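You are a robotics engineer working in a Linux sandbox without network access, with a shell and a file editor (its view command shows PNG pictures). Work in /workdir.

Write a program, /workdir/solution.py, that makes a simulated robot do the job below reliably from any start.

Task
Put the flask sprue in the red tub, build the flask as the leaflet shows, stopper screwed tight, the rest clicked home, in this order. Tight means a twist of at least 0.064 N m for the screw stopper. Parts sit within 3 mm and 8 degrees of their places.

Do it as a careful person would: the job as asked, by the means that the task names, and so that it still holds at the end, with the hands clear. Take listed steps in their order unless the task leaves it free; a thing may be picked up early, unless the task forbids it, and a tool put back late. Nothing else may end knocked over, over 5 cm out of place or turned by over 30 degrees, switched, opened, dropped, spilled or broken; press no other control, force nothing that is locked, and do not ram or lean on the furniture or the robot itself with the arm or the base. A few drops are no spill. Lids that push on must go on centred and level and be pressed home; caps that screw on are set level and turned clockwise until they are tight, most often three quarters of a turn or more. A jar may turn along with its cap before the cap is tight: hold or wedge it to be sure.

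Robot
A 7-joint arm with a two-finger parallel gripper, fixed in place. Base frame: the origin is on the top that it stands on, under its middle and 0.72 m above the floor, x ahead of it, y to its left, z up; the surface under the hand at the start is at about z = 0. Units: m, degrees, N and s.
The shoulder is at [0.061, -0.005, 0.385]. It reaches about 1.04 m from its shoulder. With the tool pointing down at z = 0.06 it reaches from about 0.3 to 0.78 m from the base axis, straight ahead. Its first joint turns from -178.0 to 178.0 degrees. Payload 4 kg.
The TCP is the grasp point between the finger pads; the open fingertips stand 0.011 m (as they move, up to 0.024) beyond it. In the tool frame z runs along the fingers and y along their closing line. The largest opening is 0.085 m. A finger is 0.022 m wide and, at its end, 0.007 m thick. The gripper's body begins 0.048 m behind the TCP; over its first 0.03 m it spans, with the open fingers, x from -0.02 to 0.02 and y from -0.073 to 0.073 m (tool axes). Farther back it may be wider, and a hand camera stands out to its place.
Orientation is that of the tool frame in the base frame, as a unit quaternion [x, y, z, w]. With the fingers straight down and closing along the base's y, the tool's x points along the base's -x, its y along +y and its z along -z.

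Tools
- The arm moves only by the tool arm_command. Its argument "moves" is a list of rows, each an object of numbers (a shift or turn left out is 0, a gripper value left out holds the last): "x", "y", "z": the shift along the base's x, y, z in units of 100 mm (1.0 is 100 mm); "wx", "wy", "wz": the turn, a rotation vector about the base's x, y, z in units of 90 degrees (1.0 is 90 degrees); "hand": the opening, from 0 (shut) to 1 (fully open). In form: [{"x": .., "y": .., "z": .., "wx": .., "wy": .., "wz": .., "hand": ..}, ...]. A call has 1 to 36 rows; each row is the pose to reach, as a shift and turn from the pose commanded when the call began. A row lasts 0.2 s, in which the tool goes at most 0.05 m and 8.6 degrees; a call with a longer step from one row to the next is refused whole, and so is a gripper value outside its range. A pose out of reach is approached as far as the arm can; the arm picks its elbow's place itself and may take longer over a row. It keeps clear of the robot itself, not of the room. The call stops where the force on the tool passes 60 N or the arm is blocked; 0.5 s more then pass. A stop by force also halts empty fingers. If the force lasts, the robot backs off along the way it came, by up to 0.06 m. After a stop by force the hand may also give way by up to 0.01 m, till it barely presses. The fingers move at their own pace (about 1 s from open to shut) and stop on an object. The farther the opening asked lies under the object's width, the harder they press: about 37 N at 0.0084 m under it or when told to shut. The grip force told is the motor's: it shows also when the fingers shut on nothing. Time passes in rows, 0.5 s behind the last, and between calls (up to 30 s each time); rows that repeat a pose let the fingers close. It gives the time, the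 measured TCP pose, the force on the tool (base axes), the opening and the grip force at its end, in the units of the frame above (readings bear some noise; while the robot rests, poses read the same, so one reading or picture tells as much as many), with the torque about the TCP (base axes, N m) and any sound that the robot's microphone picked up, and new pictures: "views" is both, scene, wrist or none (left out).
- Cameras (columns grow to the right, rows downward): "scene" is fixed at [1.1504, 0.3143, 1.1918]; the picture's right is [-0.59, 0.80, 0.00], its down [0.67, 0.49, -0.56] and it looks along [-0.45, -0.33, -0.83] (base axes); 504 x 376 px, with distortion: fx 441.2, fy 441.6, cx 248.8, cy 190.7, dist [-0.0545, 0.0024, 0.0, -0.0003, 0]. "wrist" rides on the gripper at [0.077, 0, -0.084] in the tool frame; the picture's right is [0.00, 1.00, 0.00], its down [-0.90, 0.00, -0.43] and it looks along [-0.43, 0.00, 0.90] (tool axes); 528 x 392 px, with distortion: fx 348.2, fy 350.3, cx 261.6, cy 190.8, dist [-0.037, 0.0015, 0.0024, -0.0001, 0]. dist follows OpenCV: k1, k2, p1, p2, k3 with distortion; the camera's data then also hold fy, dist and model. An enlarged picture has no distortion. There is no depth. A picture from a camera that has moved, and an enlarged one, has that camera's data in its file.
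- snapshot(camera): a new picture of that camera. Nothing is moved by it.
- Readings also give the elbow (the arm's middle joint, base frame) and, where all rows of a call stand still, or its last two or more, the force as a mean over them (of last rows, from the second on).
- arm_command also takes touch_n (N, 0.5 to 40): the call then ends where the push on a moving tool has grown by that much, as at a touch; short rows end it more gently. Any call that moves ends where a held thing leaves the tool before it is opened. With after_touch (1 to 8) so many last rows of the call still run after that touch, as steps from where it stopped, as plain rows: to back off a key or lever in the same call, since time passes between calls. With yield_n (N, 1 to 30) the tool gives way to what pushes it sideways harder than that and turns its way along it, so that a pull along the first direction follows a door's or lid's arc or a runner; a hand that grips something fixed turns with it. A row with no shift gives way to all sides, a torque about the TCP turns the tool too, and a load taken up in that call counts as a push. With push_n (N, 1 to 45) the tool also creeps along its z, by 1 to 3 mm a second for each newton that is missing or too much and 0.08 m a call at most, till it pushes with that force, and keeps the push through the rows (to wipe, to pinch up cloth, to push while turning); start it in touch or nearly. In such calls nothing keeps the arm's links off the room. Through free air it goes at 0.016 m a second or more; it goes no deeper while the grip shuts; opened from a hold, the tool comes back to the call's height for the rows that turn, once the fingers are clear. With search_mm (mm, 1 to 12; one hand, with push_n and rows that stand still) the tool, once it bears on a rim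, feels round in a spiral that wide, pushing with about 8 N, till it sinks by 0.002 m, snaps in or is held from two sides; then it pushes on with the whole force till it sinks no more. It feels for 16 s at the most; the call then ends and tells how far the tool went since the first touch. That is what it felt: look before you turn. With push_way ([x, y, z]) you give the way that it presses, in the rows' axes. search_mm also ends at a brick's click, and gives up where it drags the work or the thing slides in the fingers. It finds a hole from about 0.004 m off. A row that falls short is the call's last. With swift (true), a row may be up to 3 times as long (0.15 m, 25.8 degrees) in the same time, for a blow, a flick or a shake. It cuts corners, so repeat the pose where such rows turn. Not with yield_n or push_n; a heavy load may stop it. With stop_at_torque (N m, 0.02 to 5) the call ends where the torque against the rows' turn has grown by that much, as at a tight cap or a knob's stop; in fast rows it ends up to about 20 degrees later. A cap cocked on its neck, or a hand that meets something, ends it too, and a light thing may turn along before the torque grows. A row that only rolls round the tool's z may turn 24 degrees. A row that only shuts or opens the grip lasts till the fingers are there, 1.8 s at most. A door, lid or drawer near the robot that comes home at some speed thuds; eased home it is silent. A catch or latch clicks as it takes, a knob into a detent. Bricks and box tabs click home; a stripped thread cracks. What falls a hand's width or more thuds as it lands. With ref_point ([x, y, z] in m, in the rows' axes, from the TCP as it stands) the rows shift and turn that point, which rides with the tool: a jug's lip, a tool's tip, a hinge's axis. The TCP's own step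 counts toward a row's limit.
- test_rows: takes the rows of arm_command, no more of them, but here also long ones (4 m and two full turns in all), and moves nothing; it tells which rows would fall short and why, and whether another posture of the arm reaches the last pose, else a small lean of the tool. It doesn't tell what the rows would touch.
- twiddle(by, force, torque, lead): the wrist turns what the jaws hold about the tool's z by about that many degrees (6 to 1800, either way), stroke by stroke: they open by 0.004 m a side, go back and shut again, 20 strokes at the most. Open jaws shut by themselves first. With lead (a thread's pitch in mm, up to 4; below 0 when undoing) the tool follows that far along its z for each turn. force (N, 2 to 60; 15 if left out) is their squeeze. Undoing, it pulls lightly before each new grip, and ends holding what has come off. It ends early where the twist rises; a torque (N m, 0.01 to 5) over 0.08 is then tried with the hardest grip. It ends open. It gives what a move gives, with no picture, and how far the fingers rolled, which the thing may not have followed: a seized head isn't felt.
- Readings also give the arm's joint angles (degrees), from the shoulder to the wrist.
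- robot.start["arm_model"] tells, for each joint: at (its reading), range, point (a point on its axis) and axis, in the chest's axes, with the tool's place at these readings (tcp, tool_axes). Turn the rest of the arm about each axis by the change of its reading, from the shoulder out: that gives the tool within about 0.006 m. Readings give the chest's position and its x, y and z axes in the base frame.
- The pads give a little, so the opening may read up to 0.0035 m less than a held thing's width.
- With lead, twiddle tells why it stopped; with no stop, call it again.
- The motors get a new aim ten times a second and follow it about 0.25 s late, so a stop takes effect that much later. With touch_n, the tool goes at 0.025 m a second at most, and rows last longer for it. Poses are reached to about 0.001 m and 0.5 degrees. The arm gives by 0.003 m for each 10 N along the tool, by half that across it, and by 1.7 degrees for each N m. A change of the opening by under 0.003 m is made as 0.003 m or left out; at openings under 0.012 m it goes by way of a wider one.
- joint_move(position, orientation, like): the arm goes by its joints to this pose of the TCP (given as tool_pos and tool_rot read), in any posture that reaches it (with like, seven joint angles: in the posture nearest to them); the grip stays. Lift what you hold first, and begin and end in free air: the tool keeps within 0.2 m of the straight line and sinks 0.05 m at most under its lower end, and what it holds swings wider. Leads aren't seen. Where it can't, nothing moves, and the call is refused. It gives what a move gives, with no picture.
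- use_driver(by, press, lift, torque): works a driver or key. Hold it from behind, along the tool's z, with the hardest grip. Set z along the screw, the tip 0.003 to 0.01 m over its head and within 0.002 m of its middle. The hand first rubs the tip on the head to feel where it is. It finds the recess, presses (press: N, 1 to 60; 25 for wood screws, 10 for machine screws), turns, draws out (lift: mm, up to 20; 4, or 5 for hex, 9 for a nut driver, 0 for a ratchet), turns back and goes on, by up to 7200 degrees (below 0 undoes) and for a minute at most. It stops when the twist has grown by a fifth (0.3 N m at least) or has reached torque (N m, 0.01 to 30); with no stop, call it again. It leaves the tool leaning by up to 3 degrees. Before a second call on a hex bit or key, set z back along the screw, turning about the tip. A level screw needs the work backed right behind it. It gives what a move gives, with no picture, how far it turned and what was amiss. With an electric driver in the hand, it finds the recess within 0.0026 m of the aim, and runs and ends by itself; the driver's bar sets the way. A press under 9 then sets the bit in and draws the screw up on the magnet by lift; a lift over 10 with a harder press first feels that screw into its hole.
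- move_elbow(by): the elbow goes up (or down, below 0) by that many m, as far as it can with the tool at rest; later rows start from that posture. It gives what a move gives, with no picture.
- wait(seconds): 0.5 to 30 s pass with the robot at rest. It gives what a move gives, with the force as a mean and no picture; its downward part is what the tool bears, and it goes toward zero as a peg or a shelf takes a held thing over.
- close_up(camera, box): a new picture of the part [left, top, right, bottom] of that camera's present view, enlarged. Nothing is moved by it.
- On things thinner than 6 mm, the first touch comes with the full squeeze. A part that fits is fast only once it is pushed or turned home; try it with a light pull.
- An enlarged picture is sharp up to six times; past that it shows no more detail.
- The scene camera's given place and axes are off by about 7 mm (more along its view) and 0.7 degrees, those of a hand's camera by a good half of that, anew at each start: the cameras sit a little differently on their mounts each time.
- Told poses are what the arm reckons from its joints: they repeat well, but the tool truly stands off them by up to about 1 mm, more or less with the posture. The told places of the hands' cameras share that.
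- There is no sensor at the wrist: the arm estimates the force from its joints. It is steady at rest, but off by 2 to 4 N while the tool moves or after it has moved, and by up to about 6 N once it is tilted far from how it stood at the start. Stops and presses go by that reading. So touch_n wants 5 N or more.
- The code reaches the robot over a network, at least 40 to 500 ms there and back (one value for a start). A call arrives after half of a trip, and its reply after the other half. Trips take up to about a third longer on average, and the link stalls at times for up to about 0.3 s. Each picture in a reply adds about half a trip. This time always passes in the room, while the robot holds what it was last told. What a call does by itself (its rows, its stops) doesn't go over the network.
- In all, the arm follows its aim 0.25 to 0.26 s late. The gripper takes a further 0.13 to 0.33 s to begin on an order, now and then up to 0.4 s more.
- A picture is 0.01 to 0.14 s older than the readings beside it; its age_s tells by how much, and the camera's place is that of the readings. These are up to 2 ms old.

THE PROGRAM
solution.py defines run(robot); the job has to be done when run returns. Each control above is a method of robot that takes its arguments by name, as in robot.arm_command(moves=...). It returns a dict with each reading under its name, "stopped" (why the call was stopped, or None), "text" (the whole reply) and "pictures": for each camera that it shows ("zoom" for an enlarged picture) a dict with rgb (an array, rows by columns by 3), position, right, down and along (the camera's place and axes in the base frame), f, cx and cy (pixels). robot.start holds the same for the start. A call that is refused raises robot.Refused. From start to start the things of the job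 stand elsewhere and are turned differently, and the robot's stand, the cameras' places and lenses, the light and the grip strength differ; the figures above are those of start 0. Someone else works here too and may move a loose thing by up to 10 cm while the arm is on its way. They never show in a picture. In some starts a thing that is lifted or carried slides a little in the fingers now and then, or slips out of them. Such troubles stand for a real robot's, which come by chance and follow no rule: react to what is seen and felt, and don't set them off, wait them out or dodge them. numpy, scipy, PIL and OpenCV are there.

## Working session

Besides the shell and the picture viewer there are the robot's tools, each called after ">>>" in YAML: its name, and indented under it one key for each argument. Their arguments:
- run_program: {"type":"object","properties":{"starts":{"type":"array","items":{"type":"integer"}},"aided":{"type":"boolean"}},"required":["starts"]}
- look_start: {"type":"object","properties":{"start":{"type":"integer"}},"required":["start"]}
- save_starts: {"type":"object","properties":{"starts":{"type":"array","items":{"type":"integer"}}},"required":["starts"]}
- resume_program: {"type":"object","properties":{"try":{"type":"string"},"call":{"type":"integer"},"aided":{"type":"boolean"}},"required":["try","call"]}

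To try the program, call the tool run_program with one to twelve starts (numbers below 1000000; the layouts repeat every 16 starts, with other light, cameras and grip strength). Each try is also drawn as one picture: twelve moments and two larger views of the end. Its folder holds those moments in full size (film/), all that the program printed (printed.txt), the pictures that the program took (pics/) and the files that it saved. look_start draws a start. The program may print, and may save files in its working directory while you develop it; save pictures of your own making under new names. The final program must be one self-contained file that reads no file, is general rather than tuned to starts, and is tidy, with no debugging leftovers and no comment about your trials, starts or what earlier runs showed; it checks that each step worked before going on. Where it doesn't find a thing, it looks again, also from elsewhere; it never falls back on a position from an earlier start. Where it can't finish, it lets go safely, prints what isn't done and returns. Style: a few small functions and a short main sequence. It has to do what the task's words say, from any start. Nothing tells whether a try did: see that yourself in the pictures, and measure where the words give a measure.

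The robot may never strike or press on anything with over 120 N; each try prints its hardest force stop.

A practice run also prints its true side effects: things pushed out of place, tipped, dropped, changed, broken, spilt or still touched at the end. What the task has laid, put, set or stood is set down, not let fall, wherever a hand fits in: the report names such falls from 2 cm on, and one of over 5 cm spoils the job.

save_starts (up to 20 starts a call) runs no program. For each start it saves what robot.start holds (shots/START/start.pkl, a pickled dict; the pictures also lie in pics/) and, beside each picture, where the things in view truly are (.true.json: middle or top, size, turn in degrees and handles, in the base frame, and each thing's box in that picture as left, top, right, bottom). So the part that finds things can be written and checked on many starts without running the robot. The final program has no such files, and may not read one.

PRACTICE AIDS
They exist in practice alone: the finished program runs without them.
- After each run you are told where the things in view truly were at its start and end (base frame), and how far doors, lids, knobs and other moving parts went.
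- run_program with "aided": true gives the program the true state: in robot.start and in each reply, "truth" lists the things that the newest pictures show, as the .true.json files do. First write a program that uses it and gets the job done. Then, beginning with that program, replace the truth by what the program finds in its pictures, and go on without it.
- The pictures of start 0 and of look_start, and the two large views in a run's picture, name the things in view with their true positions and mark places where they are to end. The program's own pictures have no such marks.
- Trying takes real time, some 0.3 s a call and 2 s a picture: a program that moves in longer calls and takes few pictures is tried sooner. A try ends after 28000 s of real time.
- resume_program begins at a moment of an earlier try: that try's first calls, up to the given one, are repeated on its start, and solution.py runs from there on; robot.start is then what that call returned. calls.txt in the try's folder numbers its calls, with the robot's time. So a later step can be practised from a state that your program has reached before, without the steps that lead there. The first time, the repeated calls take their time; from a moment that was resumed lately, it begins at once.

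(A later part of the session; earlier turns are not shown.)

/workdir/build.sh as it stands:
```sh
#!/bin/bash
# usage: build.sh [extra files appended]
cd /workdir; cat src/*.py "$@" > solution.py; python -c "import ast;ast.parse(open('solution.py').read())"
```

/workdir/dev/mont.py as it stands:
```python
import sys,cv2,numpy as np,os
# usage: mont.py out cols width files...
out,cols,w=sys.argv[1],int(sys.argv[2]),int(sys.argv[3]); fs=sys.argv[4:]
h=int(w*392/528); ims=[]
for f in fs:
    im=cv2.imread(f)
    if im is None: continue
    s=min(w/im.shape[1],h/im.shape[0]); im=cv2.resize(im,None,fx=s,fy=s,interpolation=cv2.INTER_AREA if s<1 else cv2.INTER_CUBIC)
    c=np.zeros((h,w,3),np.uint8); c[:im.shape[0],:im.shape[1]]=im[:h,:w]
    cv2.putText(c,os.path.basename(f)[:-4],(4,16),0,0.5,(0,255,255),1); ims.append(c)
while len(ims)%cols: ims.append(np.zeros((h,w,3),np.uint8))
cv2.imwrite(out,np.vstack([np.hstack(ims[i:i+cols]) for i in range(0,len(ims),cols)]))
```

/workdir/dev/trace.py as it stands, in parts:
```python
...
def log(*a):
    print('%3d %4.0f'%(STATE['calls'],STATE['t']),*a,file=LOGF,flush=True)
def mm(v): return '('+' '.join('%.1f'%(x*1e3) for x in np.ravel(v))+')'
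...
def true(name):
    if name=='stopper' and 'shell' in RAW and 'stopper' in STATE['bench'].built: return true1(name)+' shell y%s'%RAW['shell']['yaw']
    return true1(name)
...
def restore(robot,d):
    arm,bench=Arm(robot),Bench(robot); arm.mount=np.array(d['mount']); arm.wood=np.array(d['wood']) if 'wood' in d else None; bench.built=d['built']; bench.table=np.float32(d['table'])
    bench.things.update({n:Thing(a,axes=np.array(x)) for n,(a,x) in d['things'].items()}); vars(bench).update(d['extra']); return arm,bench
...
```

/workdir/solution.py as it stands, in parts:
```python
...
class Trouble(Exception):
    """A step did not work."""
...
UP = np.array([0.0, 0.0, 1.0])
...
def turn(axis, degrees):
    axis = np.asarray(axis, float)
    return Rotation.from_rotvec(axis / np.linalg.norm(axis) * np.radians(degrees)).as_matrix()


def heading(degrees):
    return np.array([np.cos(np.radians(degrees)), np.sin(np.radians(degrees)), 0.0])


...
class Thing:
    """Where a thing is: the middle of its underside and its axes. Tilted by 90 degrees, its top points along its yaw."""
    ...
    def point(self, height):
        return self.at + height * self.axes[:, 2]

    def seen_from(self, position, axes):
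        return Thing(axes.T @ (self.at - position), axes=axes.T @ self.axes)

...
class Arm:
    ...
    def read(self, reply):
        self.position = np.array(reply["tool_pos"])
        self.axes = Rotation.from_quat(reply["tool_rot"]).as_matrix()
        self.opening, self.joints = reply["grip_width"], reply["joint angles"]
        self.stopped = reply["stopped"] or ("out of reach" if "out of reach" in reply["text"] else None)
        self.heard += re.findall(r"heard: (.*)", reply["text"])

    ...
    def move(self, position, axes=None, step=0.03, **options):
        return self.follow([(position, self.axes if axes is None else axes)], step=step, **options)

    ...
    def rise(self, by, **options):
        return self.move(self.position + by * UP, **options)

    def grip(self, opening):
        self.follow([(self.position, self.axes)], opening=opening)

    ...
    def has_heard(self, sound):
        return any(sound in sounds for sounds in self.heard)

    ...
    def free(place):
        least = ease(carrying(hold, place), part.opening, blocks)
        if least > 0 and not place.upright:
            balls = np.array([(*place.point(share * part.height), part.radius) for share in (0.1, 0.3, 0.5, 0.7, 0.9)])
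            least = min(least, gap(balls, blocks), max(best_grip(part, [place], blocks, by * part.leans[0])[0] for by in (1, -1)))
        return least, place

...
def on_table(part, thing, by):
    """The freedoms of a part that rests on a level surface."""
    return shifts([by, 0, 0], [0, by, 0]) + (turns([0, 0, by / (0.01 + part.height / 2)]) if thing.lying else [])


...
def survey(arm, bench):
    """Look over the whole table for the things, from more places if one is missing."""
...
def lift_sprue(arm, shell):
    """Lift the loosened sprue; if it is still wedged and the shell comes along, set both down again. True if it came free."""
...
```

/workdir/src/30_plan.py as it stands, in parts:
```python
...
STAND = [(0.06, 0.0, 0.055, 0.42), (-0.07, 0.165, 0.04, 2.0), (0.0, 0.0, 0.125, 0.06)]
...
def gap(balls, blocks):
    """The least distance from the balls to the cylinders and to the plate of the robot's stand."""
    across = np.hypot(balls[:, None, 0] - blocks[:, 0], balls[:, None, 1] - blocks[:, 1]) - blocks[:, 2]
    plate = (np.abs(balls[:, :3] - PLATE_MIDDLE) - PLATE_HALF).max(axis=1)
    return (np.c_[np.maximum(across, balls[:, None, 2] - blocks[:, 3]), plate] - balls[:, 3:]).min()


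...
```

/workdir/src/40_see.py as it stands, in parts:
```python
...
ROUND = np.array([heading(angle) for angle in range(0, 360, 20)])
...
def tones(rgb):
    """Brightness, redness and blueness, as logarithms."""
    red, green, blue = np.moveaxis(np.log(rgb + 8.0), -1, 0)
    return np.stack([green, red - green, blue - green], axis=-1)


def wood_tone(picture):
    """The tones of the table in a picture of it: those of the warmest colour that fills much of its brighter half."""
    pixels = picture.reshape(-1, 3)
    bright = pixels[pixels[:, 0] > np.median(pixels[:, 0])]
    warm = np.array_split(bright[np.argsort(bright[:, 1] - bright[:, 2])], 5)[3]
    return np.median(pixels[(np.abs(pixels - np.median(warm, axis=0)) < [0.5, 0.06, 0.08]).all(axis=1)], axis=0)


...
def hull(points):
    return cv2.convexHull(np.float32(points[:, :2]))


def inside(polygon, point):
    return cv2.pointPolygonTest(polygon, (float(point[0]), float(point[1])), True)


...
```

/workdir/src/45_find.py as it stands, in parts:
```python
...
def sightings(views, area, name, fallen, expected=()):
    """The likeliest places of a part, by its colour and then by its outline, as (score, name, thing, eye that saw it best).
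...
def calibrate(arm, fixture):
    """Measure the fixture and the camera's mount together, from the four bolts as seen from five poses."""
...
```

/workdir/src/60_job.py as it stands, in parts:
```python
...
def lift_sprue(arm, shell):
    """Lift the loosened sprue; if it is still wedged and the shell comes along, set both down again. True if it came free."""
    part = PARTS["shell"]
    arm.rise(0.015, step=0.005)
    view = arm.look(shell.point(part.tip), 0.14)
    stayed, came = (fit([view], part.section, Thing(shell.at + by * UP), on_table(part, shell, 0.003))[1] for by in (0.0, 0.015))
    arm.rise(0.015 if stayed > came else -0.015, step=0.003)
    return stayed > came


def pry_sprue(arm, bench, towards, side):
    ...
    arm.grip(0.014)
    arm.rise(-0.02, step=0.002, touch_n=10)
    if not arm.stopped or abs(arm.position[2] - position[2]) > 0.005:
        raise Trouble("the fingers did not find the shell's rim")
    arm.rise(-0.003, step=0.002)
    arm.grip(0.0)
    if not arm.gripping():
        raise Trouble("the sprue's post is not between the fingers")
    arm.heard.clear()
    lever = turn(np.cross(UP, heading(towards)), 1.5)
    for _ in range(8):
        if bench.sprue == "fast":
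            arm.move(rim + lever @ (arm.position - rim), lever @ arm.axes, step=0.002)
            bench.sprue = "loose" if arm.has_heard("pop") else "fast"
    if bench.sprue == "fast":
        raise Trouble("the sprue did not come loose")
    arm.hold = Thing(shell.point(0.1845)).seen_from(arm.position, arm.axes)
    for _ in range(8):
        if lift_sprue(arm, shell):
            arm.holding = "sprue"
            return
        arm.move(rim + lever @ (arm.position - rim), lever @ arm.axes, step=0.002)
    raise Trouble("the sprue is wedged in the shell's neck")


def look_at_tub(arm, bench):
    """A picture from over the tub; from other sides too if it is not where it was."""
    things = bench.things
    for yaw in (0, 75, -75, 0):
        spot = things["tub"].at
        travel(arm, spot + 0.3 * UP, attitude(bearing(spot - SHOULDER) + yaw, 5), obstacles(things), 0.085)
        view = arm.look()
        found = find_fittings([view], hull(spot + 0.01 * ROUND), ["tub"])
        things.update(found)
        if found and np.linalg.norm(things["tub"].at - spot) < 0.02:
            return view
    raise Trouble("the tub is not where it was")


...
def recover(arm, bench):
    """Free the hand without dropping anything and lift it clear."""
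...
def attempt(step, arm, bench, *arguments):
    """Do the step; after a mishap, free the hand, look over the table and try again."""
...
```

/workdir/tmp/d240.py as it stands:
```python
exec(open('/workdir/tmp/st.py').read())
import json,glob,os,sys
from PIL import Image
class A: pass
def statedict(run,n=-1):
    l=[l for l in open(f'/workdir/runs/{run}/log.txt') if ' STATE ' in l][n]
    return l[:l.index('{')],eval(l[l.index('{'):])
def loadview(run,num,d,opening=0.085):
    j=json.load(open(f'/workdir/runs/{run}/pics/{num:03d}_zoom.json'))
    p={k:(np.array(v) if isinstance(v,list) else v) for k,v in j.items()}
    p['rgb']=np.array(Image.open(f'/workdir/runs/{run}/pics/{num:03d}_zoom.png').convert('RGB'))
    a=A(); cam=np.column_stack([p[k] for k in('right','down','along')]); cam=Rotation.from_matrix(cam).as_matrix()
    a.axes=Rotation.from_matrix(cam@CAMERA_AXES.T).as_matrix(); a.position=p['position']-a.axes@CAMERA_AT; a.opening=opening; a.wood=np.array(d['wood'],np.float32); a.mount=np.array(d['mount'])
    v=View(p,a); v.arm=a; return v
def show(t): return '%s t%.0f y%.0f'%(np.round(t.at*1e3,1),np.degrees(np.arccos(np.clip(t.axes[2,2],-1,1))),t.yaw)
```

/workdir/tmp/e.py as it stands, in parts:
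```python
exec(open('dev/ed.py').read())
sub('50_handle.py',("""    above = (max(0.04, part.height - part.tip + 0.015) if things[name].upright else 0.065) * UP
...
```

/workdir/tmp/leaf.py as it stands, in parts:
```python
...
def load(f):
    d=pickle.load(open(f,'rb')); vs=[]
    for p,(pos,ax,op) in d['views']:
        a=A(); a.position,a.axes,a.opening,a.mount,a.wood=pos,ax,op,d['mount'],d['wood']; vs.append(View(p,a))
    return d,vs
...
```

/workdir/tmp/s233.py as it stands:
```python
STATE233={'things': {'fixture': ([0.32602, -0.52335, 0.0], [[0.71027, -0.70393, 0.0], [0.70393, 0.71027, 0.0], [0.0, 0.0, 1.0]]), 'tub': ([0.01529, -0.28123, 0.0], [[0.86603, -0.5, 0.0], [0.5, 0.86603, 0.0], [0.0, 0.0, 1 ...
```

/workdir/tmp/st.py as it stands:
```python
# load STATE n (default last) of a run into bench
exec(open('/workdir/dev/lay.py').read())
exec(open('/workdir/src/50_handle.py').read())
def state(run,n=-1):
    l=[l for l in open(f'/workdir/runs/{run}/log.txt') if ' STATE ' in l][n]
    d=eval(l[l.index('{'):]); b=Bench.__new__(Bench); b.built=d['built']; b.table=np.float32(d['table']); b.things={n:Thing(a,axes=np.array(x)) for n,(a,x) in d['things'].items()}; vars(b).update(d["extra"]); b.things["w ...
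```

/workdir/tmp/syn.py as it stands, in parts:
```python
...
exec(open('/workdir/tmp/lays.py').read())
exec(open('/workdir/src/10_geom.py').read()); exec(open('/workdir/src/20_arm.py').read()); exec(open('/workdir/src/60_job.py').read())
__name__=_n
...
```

```bash
cd /workdir && ls runs/082_start233/pics/*.png | head -20; R=runs/082_start233/pics; python3 dev/mont.py tmp/m.png 3 520 $(ls $R/*zoom.png | sed -n '1p;2p;5p;7p;8p;9p')
```

```text
runs/082_start233/pics/167_wrist.png
runs/082_start233/pics/168_scene.png
runs/082_start233/pics/169_zoom.png
runs/082_start233/pics/171_zoom.png
runs/082_start233/pics/175_zoom.png
runs/082_start233/pics/179_zoom.png
runs/082_start233/pics/184_zoom.png
runs/082_start233/pics/188_zoom.png
runs/082_start233/pics/192_zoom.png
runs/082_start233/pics/197_zoom.png
runs/082_start233/pics/201_zoom.png
runs/082_start233/pics/205_zoom.png
runs/082_start233/pics/210_zoom.png
runs/082_start233/pics/213_scene.png
```

View /workdir/tmp/m.png

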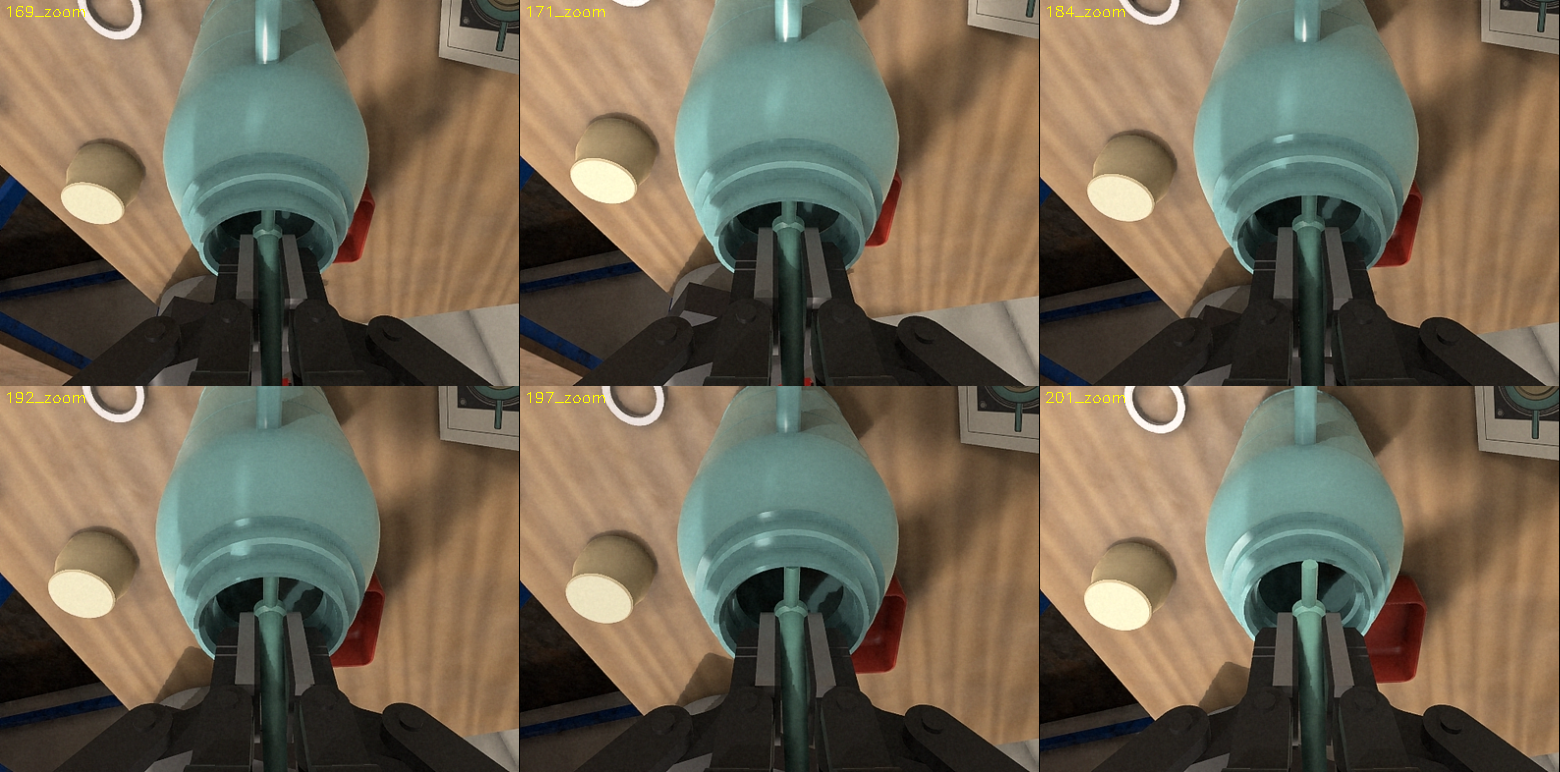

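```bash
cd /workdir && cat > tmp/p233.py <<'EOF'


def RESUME(robot):
    arm,bench=restore(robot,STATE233)
    bench.things['shell']=shell=Thing([0.1535,-0.4189,0],-62.); towards=118.
    rim = shell.point(0.195) + 0.019 * heading(towards)
    lever = turn(np.cross(UP, heading(towards)), 1.5)
    arm.asked=0.0
    def st(tag): robot.snapshot(camera='scene'); log(tag,mm(arm.position),'w%.1f'%(arm.opening*1e3),true('shell'),true('sprue'))
    for count in range(3):
        r=lift_sprue(arm,shell); st('lift %s'%r)
        if r: break
        arm.grip(0.014); st('open')
        arm.rise(0.003,step=0.002); st('up')
        arm.grip(0.0); st('shut')
EOF
./build.sh dev/trace.py tmp/s233.py tmp/p233.py; echo "print(open('log.txt').read())" >/dev/null; sed -i 's/^    log(.END.)$/    log("END"); print(open("log.txt").read()[-2500:])/' solution.py
```

```text
(no output)
```

>>> resume_program:
  try: "077_start233"
  call: 138
  aided: true

```text
start 233: the program ran to its end; ended at 250 s after 32 calls; force stops 0; side effects: fl shell/sprue is still touched; picture: runs/083_start233/film.png
truly, at the start (base frame, m): flask sprue middle [0.267, -0.417, 0.048], turned 77.0 degrees; red tub top [0.014, -0.283, 0.004], turned -149.0 degrees; flask foot middle [0.559, -0.534, 0.01], turned 159.0 degrees; liner cushion middle [0.631, -0.686, 0.01], turned -135.0 degrees; steel liner middle [0.371, -0.676, 0.085], turned -137.0 degrees; rubber collar middle [0.454, -0.738, 0.005], turned -61.0 degrees; tea strainer middle [0.411, -0.439, 0.019], turned 94.0 degrees; stopper spring middle [0.353, -0.401, 0.01], turned 93.0 degrees; inner cup middle [0.418, -0.576, 0.015], turned 86.0 degrees; small flask shell middle [0.155, -0.374, 0.04], turned 77.0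 degrees; neck gasket middle [0.263, -0.396, 0.004], turned -37.0 degrees; screw stopper middle [0.242, -0.613, 0.013], turned 10.0 degrees; pouring button middle [0.349, -0.271, 0.008], turned 108.0 degrees; flask cup middle [0.236, -0.232, 0.026], turned -67.0 degrees; leaflet middle [0.109, -0.694, 0.133], turned 136.0 degrees; red tub middle [0.014, -0.283, 0.023], turned -149.0 degrees
truly, at the end (base frame, m): flask sprue middle [0.153, -0.419, 0.216], turned -63.0 degrees; red tub top [0.014, -0.283, 0.004], turned -149.0 degrees; flask foot middle [0.559, -0.534, 0.01], turned 159.0 degrees; liner cushion middle [0.631, -0.686, 0.01], turned -135.0 degrees; steel liner middle [0.371, -0.676, 0.085], turned -137.0 degrees; rubber collar middle [0.454, -0.738, 0.005], turned -61.0 degrees; tea strainer middle [0.411, -0.439, 0.019], turned 94.0 degrees; stopper spring middle [0.353, -0.401, 0.01], turned 93.0 degrees; inner cup middle [0.418, -0.576, 0.015], turned 86.0 degrees; small flask shell middle [0.161, -0.434, 0.098], turned -62.0 degrees; neck gasket middle [0.263, -0.396, 0.004], turned -37.0 degrees; screw stopper middle [0.242, -0.613, 0.013], turned 10.0 degrees; pouring button middle [0.349, -0.271, 0.008], turned 108.0 degrees; flask cup middle [0.236, -0.232, 0.026], turned -67.0 degrees; red tub middle [0.014, -0.283, 0.023], turned -149.0 degrees; leaflet middle [0.109, -0.694, 0.133], turned 136.0 degrees
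  4  230       fit#1 shell moved (-0.1 -0.1 0.0) sharp 0.07
  4  230       fit#2 shell moved (-0.1 0.4 0.0) sharp 0.24
  6  232 lift False (151.9 -416.0 211.1) w8.5 TRUE(152.8 -418.5 0.5) y-62.0 t0 TRUE(153.0 -418.0 184.5) y-62.0 t1
  7  233       arm  (152.0 -416.0 211.3) F [-2.1, -0.3, 1.5] w13.7 heard: snap
  8  233 open (152.0 -416.0 211.3) w13.7 TRUE(151.8 -417.5 0.5) y-62.0 t1 TRUE(152.0 -416.0 184.5) y-63.0 t1
 10  234 up (151.8 -416.1 214.0) w13.7 TRUE(152.8 -418.5 0.5) y-62.0 t0 TRUE(153.0 -418.0 184.5) y-63.0 t0
 12  235 shut (151.8 -416.1 214.1) w8.5 TRUE(152.8 -418.5 0.5) y-62.0 t0 TRUE(154.0 -419.0 184.5) y-63.0 t0
 14  237       fit#3 shell moved (-0.2 0.1 0.0) sharp 0.07
 14  237       fit#4 shell moved (-0.2 0.1 0.0) sharp 0.25
 16  239 lift False (151.9 -416.1 214.1) w8.5 TRUE(152.8 -418.5 0.5) y-62.0 t0 TRUE(154.0 -419.0 184.5) y-63.0 t0
 18  240 open (152.0 -416.1 214.3) w14.0 TRUE(152.8 -418.5 0.5) y-62.0 t0 TRUE(153.0 -419.0 184.5) y-63.0 t0
 20  241 up (152.0 -415.5 217.0) w14.0 TRUE(152.8 -418.5 0.5) y-62.0 t0 TRUE(153.0 -419.0 184.5) y-63.0 t0
 22  242 shut (152.0 -415.7 216.9) w7.9 TRUE(152.8 -418.5 0.5) y-62.0 t0 TRUE(154.0 -419.0 184.5) y-63.0 t0
 24  244       fit#5 shell moved (-0.5 0.6 0.0) sharp 0.06
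 24  244       fit#6 shell moved (-0.9 0.7 0.0) sharp 0.22
 26  246 lift False (151.7 -415.9 217.1) w7.9 TRUE(152.8 -418.5 0.5) y-62.0 t0 TRUE(153.0 -419.0 184.5) y-63.0 t0
 28  247 open (151.7 -416.1 217.3) w14.0 TRUE(152.8 -418.5 0.5) y-62.0 t0 TRUE(153.0 -419.0 184.5) y-63.0 t0
 30  248 up (151.4 -415.6 220.0) w14.0 TRUE(152.8 -418.5 0.5) y-62.0 t0 TRUE(153.0 -419.0 184.5) y-63.0 t0
 32  250 shut (151.4 -415.8 219.9) w7.9 TRUE(152.8 -418.5 0.5) y-62.0 t0 TRUE(153.0 -419.0 184.5) y-63.0 t0
 32  250 END
```

```bash
cd /workdir && python3 - <<'EOF'
exec(open('dev/ed.py').read())
s=open('src/60_job.py').read()
a=s.index("    arm.heard.clear()\n    lever ="); b=s.index("def look_at_tub")
s=s[:a]+'''    arm.heard.clear()
    lever = turn(np.cross(UP, heading(towards)), 1.5)
    for _ in range(8):
        if bench.sprue == "fast" and not arm.has_heard("pop"):
            arm.move(rim + lever @ (arm.position - rim), lever @ arm.axes, step=0.002)
    hold = Thing(shell.point(0.1845)).seen_from(arm.position, arm.axes)
    bench.sprue = "loose" if lift_sprue(arm, shell) else "fast"
    if bench.sprue == "fast":
        raise Trouble("the sprue did not come free")
    arm.holding, arm.hold = "sprue", hold


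'''+s[b:]
s=s.replace('"""Lift the loosened sprue; if it is still wedged and the shell comes along, set both down again. True if it came free."""','"""Lift the gripped sprue, but set it down again if the shell comes along; true if it came free."""')
s=s.replace("on_table(part, shell, 0.003))[1] for by in (0.0, 0.015))","on_table(part, shell, 0.006))[1] for by in (0.0, 0.015))")
open('src/60_job.py','w').write(s)
EOF
cat > tmp/p233.py <<'EOF'


def RESUME(robot):
    arm,bench=restore(robot,STATE233)
    bench.things['shell']=shell=Thing([0.1535,-0.4189,0],-62.)
    arm.asked=0.0
    log('lift',lift_sprue(arm,shell))
    recover(arm,bench); survey(arm,bench)
    attempt(remove_sprue,arm,bench)
EOF
./build.sh dev/trace.py tmp/s233.py tmp/p233.py; sed -i 's/^    log(.END.)$/    log("END"); print("".join(l for l in open("log.txt") if "STATE" not in l)[-3500:])/' solution.py
```

```text
(no output)
```

>>> resume_program:
  try: "077_start233"
  call: 138
  aided: true

```text
start 233: the program ran to its end; ended at 397 s after 106 calls; force stops 0; side effects: none; picture: runs/084_start233/film.png
truly, at the start (base frame, m): flask sprue middle [0.267, -0.417, 0.048], turned 77.0 degrees; red tub top [0.014, -0.283, 0.004], turned -149.0 degrees; flask foot middle [0.559, -0.534, 0.01], turned 159.0 degrees; liner cushion middle [0.631, -0.686, 0.01], turned -135.0 degrees; steel liner middle [0.371, -0.676, 0.085], turned -137.0 degrees; rubber collar middle [0.454, -0.738, 0.005], turned -61.0 degrees; tea strainer middle [0.411, -0.439, 0.019], turned 94.0 degrees; stopper spring middle [0.353, -0.401, 0.01], turned 93.0 degrees; inner cup middle [0.418, -0.576, 0.015], turned 86.0 degrees; small flask shell middle [0.155, -0.374, 0.04], turned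 77.0 degrees; neck gasket middle [0.263, -0.396, 0.004], turned -37.0 degrees; screw stopper middle [0.242, -0.613, 0.013], turned 10.0 degrees; pouring button middle [0.349, -0.271, 0.008], turned 108.0 degrees; flask cup middle [0.236, -0.232, 0.026], turned -67.0 degrees; leaflet middle [0.109, -0.694, 0.133], turned 136.0 degrees; red tub middle [0.014, -0.283, 0.023], turned -149.0 degrees
truly, at the end (base frame, m): flask sprue middle [0.015, -0.283, 0.036], turned -93.0 degrees; red tub top [0.014, -0.283, 0.004], turned -149.0 degrees; flask foot middle [0.559, -0.534, 0.01], turned 159.0 degrees; liner cushion middle [0.631, -0.686, 0.01], turned -135.0 degrees; steel liner middle [0.371, -0.676, 0.085], turned -137.0 degrees; rubber collar middle [0.454, -0.738, 0.005], turned -61.0 degrees; tea strainer middle [0.411, -0.439, 0.019], turned 94.0 degrees; stopper spring middle [0.353, -0.401, 0.01], turned 93.0 degrees; inner cup middle [0.418, -0.576, 0.015], turned 86.0 degrees; small flask shell middle [0.162, -0.434, 0.098], turned -62.0 degrees; neck gasket middle [0.263, -0.396, 0.004], turned -37.0 degrees; screw stopper middle [0.242, -0.613, 0.013], turned 10.0 degrees; pouring button middle [0.349, -0.271, 0.008], turned 108.0 degrees; flask cup middle [0.236, -0.232, 0.026], turned -67.0 degrees; red tub middle [0.014, -0.283, 0.023], turned -149.0 degrees
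  4  230       fit#1 shell moved (-0.1 -0.1 0.0) sharp 0.07
  4  230       fit#2 shell moved (-0.1 0.4 0.0) sharp 0.23
  5  232 lift False
  5  232 recover
  6  233       arm  (152.0 -415.8 211.2) F [-2.1, -0.8, 1.1] w16.4 heard: snap
  7  234 survey
 56  294    found#1 10 views; cushion(625.7 -681.6 0.0)y0s1.12 strainer(411.6 -439.7 0.0)y0s0.76 shell(153.1 -417.0 0.0)y61s0.83 spring(355.8 -403.1 0.0)y0s1.32
 56  294    find_handle [, , , ] (153.1 -417.0 0.0)y61 -> [-61.19, 1.307] |   TRUE(152.8 -417.5 0.5) y-62.0 t0
 60  326    found#2 1 views; strainer(410.9 -439.4 0.0)y0s0.92
 61  326    found#3 1 views; strainer(410.8 -439.2 0.0)y0s1.32
 61  326    look_for strainer -> None | (410.8 -439.2 0.0)y0  TRUE(411.0 -439.0 0.5) y94.0 t0
 61  326 remove_sprue
 72  349       fit#3 shell moved (0.0 -0.3 0.0) sharp 0.15
 72  349    find_handle [, ] (153.1 -417.3 0.0)y-61 -> [-63.62, 0.448] |   TRUE(152.8 -417.5 0.5) y-62.0 t0
 72  349    measure_shell 0.248 -> None | (153.1 -417.3 0.0)y-64  TRUE(152.8 -417.5 0.5) y-62.0 t0
 72  349 pry_sprue 116.4 -1
 77  358       fit#4 shell moved (0.0 -0.3 0.0) sharp 0.20
 77  358    locate shell (153.1 -417.3 0.0)y-64 -> (153.1 -417.6 0.0)y-64 |   TRUE(152.8 -417.5 0.5) y-62.0 t0
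 79  361       fit#5 shell moved (-0.1 -0.4 0.0) sharp 0.20
 79  361    locate shell (153.1 -417.3 0.0)y-64 -> (153.0 -417.7 0.0)y-64 |   TRUE(152.8 -417.5 0.5) y-62.0 t0
 82  366       arm  (152.1 -414.9 212.9) F [0.6, -0.9, 1.7] w13.7 touch
 87  370       arm  (151.1 -413.4 212.1) F [-1.9, -1.2, 0.9] w8.5 heard: pop
 89  372       fit#6 shell moved (1.3 -2.1 0.0) sharp 0.21
 89  372       fit#7 shell moved (1.4 -2.0 0.0) sharp 0.07
 90  374 put_in_tub
100  389       arm  (15.0 -279.0 31.9) F [-0.9, -2.7, 3.0] w8.5 touch
106  397    sprue_in_tub -> True |   TRUE(15.0 -283.0 4.5) y-93.0 t0
106  397 END
```

```bash
cd /workdir && ./build.sh && python3 tmp/unused.py; awk 'length>132' solution.py | wc -l; cat > tmp/plain.py <<'EOF'
# surveys in plain runs: time and the pictures just before each
import json,glob,os,sys,numpy as np
out=[]
for R in sorted(glob.glob('/workdir/runs/'+sys.argv[1])):
    fs=sorted(glob.glob(R+'/pics/*_zoom.json'),key=lambda f:int(os.path.basename(f).split('_')[0])); cl=[l.split() for l in open(R+'/calls.txt') if 'close_up' in l]
    js=[json.load(open(f)) for f in fs]; hi=[j['position'][2]>0.49 and j['f']<420 for j in js]
    starts=[i for i in range(17,len(js)-4) if all(hi[i:i+5]) and not any(hi[i-1:i])]
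    print(os.path.basename(R),cl[-1][1],[(cl[i][0],cl[i][1]) for i in starts])
    for i in starts:
        for k in (i-2,i-1):
            p=f'/workdir/tmp/pp/{os.path.basename(R)[9:]}_{cl[k][0]}.png'; os.makedirs('/workdir/tmp/pp',exist_ok=True); os.system(f'cp {fs[k][:-5]}.png {p}'); out.append(p)
open('/workdir/tmp/pp.txt','w').write(' '.join(out))
EOF
python3 tmp/plain.py '077_*' && python3 dev/mont.py tmp/m.png 6 300 $(cat tmp/pp.txt)
```

```text
unused def run
146 functions; longest [(22, 'outline'), (22, 'travel'), (23, 'calibrate'), (24, 'matches'), (24, 'pick_up'), (27, 'pry_sprue'), (27, 'sightings'), (32, 'columns')]
longest lines [130, 130, 131, 131, 131, 131, 131, 131, 131, 132, 132, 132] 10
[] [] []
0
077_start230 1440.0 []
077_start231 1589.7 [('431', '758.4')]
077_start232 1713.9 [('720', '1438.6')]
077_start233 484.6 [('209', '341.8')]
077_start234 1351.0 []
077_start235 1433.4 [('134', '224.1')]
077_start236 1588.2 [('290', '473.0'), ('362', '587.2')]
077_start237 1458.3 []
077_start238 2073.8 [('258', '541.8'), ('324', '678.7')]
077_start239 1512.9 [('401', '671.5')]
077_start240 1231.4 [('522', '864.8'), ('580', '958.0'), ('638', '1051.3'), ('699', '1146.6')]
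077_start241 1909.4 [('192', '360.8'), ('261', '496.0')]
```

View /workdir/tmp/m.png

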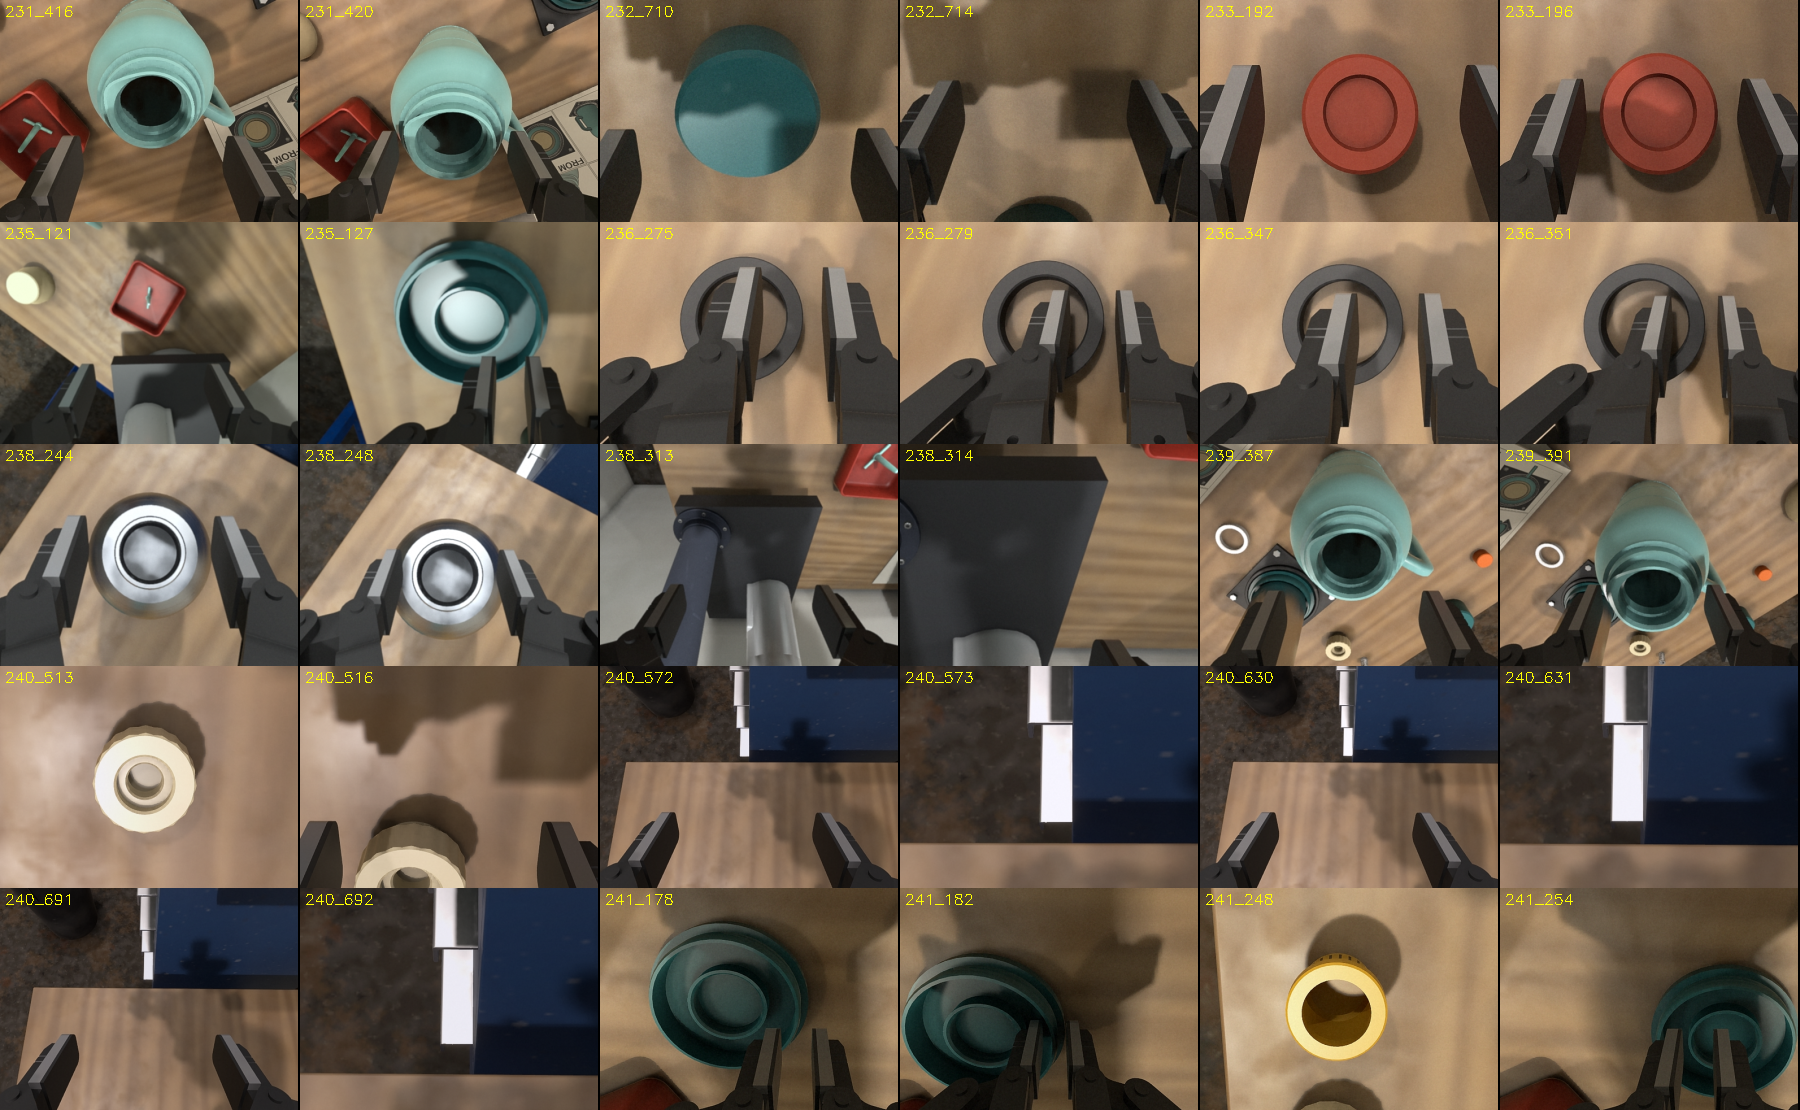

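```bash
cd /workdir && cat > tmp/d238.py <<'EOF'
exec(open('/workdir/tmp/d240.py').read())
R='077_start238'
fs=sorted(glob.glob(f'runs/{R}/pics/*_zoom.json'),key=lambda f:int(os.path.basename(f).split('_')[0])); cl=[l.split() for l in open(f'runs/{R}/calls.txt') if 'close_up' in l]
nums={int(c[0]):int(os.path.basename(f).split('_')[0]) for f,c in zip(fs,cl)}
tag,d=statedict('073_start142',0); b=state('073_start142',0); print(np.round(b.table.reshape(-1,2),3).tolist())
d['wood']=wood_tone(tones(cv2.GaussianBlur(np.float32(Image.open(fs[0][:-4]+'png').convert('RGB')),(0,0),0.7))); d['mount']=np.zeros(6)
# calibrate from the run's own pictures
class FA:
    mount=np.zeros(6)
    def __init__(s,vs): s.vs=iter(vs)
    def look(s,*a): return next(s.vs)
first=[loadview(R,n,d) for c,n in list(nums.items())[:14]]; print([(round(v.origin[2],2),round(v.picture['f'])) for v in first])
travel=lambda *a:None
fa=FA(first[3:]); print(show(calibrate(fa,Thing([0.6,0.26,0]))),fa.mount); d['mount']=fa.mount
for lo,hi in((258,312),(324,390)):
    views=[loadview(R,n,d) for c,n in nums.items() if lo<=c<=hi]; views=[v for v in views if v.origin[2]>0.48]; print(len(views))
    for s,nm,t,e in sorted(sightings(views,b.table,'liner',True),key=lambda e:-e[0])[:6]: m=t.point(0.085); print('%.3f'%s,show(t),np.round(m,3),'in %.3f'%inside(b.table,m),'stand gap %.3f'%gap(np.r_[m,0][None],np.array(STAND)))
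    if lo==258:
        t0=max(sightings(views,b.table,'liner',True),key=lambda e:e[0])[2]
        for c in (313,314):
            v=loadview(R,nums[c],d); best=max(sightings([v],hull(t0.point(0.085)+0.07*ROUND),'liner',True,[t0]),key=lambda e:e[0]); t0=best[2]; print(' close',c,'%.2f'%best[0],show(t0),np.round(t0.point(0.085),3))
EOF
python3 tmp/d238.py
```

```text
[[1.055999994277954, 0.5109999775886536], [-0.1379999965429306, 0.5109999775886536], [-0.13899999856948853, -0.13699999451637268], [1.055999994277954, -0.1379999965429306]]
[(np.float64(0.53), 336), (np.float64(0.52), 336), (np.float64(0.53), 336), (np.float64(0.4), 336), (np.float64(0.39), 733), (np.float64(0.28), 585), (np.float64(0.28), 588), (np.float64(0.29), 588), (np.float64(0.39), 736), (np.float64(0.51), 336), (np.float64(0.53), 336), (np.float64(0.5), 336), (np.float64(0.53), 336), (np.float64(0.53), 336)]
[600.4 259.    0. ] t0 y-0 [-0.00031418 -0.00079288 -0.00672046 -0.00585868 -0.00123333 -0.00530083]
10
0.507 [ 55.1 217.6  39. ] t90 y-88 [0.058 0.133 0.039] in 0.197 stand gap -0.063
0.500 [-156.8  440.5   39. ] t90 y-89 [-0.156  0.355  0.039] in -0.018 stand gap 0.140
0.464 [57.7 64.3 39. ] t90 y89 [0.059 0.149 0.039] in 0.197 stand gap -0.062
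0.462 [100.9 168.6  39. ] t90 y-180 [0.016 0.169 0.039] in 0.154 stand gap -0.046
0.459 [-59.7 167.1  39. ] t90 y1 [0.025 0.169 0.039] in 0.164 stand gap -0.046
0.455 [901.8 375.9   0. ] t0 y61 [0.902 0.376 0.085] in 0.135 stand gap 0.781
 close 313 0.65 [106.9 180.4  39. ] t90 y-90 [0.107 0.095 0.039]
 close 314 0.69 [107.7 179.1  39. ] t90 y-90 [0.108 0.094 0.039]
10
0.524 [899.1 374.6   0. ] t0 y61 [0.899 0.375 0.085] in 0.136 stand gap 0.778
0.500 [-157.3  446.5   39. ] t90 y-89 [-0.156  0.361  0.039] in -0.017 stand gap 0.146
0.459 [-59.3 167.9  39. ] t90 y1 [0.026 0.169 0.039] in 0.164 stand gap -0.046
0.459 [102.6 168.   39. ] t90 y179 [0.018 0.169 0.039] in 0.156 stand gap -0.046
0.453 [57.7 50.6 39. ] t90 y89 [0.059 0.136 0.039] in 0.197 stand gap -0.062
0.424 [ 51.8 216.7  39. ] t90 y-85 [0.06  0.132 0.039] in 0.198 stand gap -0.061
```

```bash
cd /workdir && cat > tmp/cs.py <<'EOF'
import re,glob,collections,numpy as np
good=collections.defaultdict(list); bad=[]
for f in sorted(glob.glob('runs/0[678][0-9]_start*/log.txt')):
    if int(f[5:8])<62: continue
    L=open(f).read().split('\n'); last=None
    for l in L:
        m=re.search(r'found#\d+ 1 views; ([a-z ]+)\(([-\d. ]+)\)y(-?\d+)(t[\d.]+)?s([\d.]+)',l)
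        if m: last=m
        m2=re.search(r'look_for ([a-z ]+) -> None .*TRUE\(([-\d. ]+)\) y\S+ t(\d+)',l)
        if m2 and last and last[1]==m2[1]:
            p,t=(np.array(x.split(),float) for x in(last[2],m2[2])); tilt=float(last[4][1:]) if last[4] else 0
            e=np.hypot(*(p-t)[:2]); lim=12 if tilt<45 else 130 if last[1] in('shell','liner') else 45
            if e<lim: good[last[1],tilt>45].append(float(last[5]))
            else: bad.append((f[5:-8],last[1],last[5],tilt,round(e)))
for k,v in sorted(good.items()): print(k,len(v),np.round(np.sort(v)[:6],2),'median %.2f'%np.median(v))
print(bad)
EOF
python3 tmp/cs.py
```

```text
('button', False) 55 [1.16 1.21 1.22 1.23 1.23 1.24] median 1.64
('button', True) 19 [0.94 1.02 1.04 1.07 1.11 1.13] median 1.25
('collar', False) 57 [1.66 1.76 1.79 1.8  1.8  1.81] median 1.88
('cup', False) 30 [1.27 1.32 1.35 1.4  1.46 1.49] median 1.60
('cushion', False) 52 [0.68 0.68 1.6  1.78 1.8  1.81] median 1.90
('cushion', True) 3 [1.01 1.01 1.03] median 1.01
('foot', False) 53 [0.74 0.81 0.84 0.85 0.86 0.87] median 1.31
('gasket', False) 15 [1.16 1.18 1.24 1.25 1.27 1.28] median 1.73
('inner cup', False) 37 [0.87 0.87 1.6  1.64 1.65 1.67] median 1.85
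('inner cup', True) 13 [0.82 0.82 0.82 0.83 0.83 0.83] median 0.83
('liner', False) 85 [0.98 0.98 0.99 1.   1.02 1.03] median 1.15
('liner', True) 2 [1.26 1.31] median 1.29
('shell', False) 58 [0.72 0.75 0.75 0.8  0.8  0.81] median 0.88
('shell', True) 1 [0.94] median 0.94
('spring', False) 23 [1.37 1.38 1.38 1.39 1.4  1.41] median 1.46
('spring', True) 6 [1.04 1.07 1.1  1.11 1.11 1.18] median 1.10
('sprue', True) 23 [0.81 0.91 0.92 0.92 0.96 1.1 ] median 1.35
('stopper', False) 29 [1.33 1.33 1.34 1.35 1.35 1.37] median 1.50
('stopper', True) 2 [0.79 1.49] median 1.14
('strainer', False) 105 [1.08 1.09 1.1  1.13 1.13 1.14] median 1.44
('strainer', True) 41 [0.56 0.56 0.57 0.58 0.58 0.6 ] median 1.45
[('062_start78', 'cushion', '0.51', 90.0, 334), ('064_start89', 'sprue', '0.63', 0, 77), ('064_start89', 'sprue', '0.49', 0, 274), ('064_start93', 'sprue', '0.88', 0, 118), ('064_start93', 'sprue', '0.91', 0, 118), ('064_start93', 'sprue', '0.87', 0, 86), ('064_start93', 'sprue', '0.78', 0, 215), ('068_start112', 'spring', '0.83', 90.0, 570), ('068_start112', 'spring', '0.84', 90.0, 569), ('068_start112', 'spring', '0.88', 90.0, 570), ('068_start112', 'spring', '0.86', 90.0, 564), ('068_start116', 'spring', '0.86', 90.0, 510), ('068_start116', 'spring', '0.77', 90.0, 511), ('068_start116', 'spring', '0.76', 90.0, 517), ('068_start116', 'spring', '0.79', 90.0, 519)]
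```

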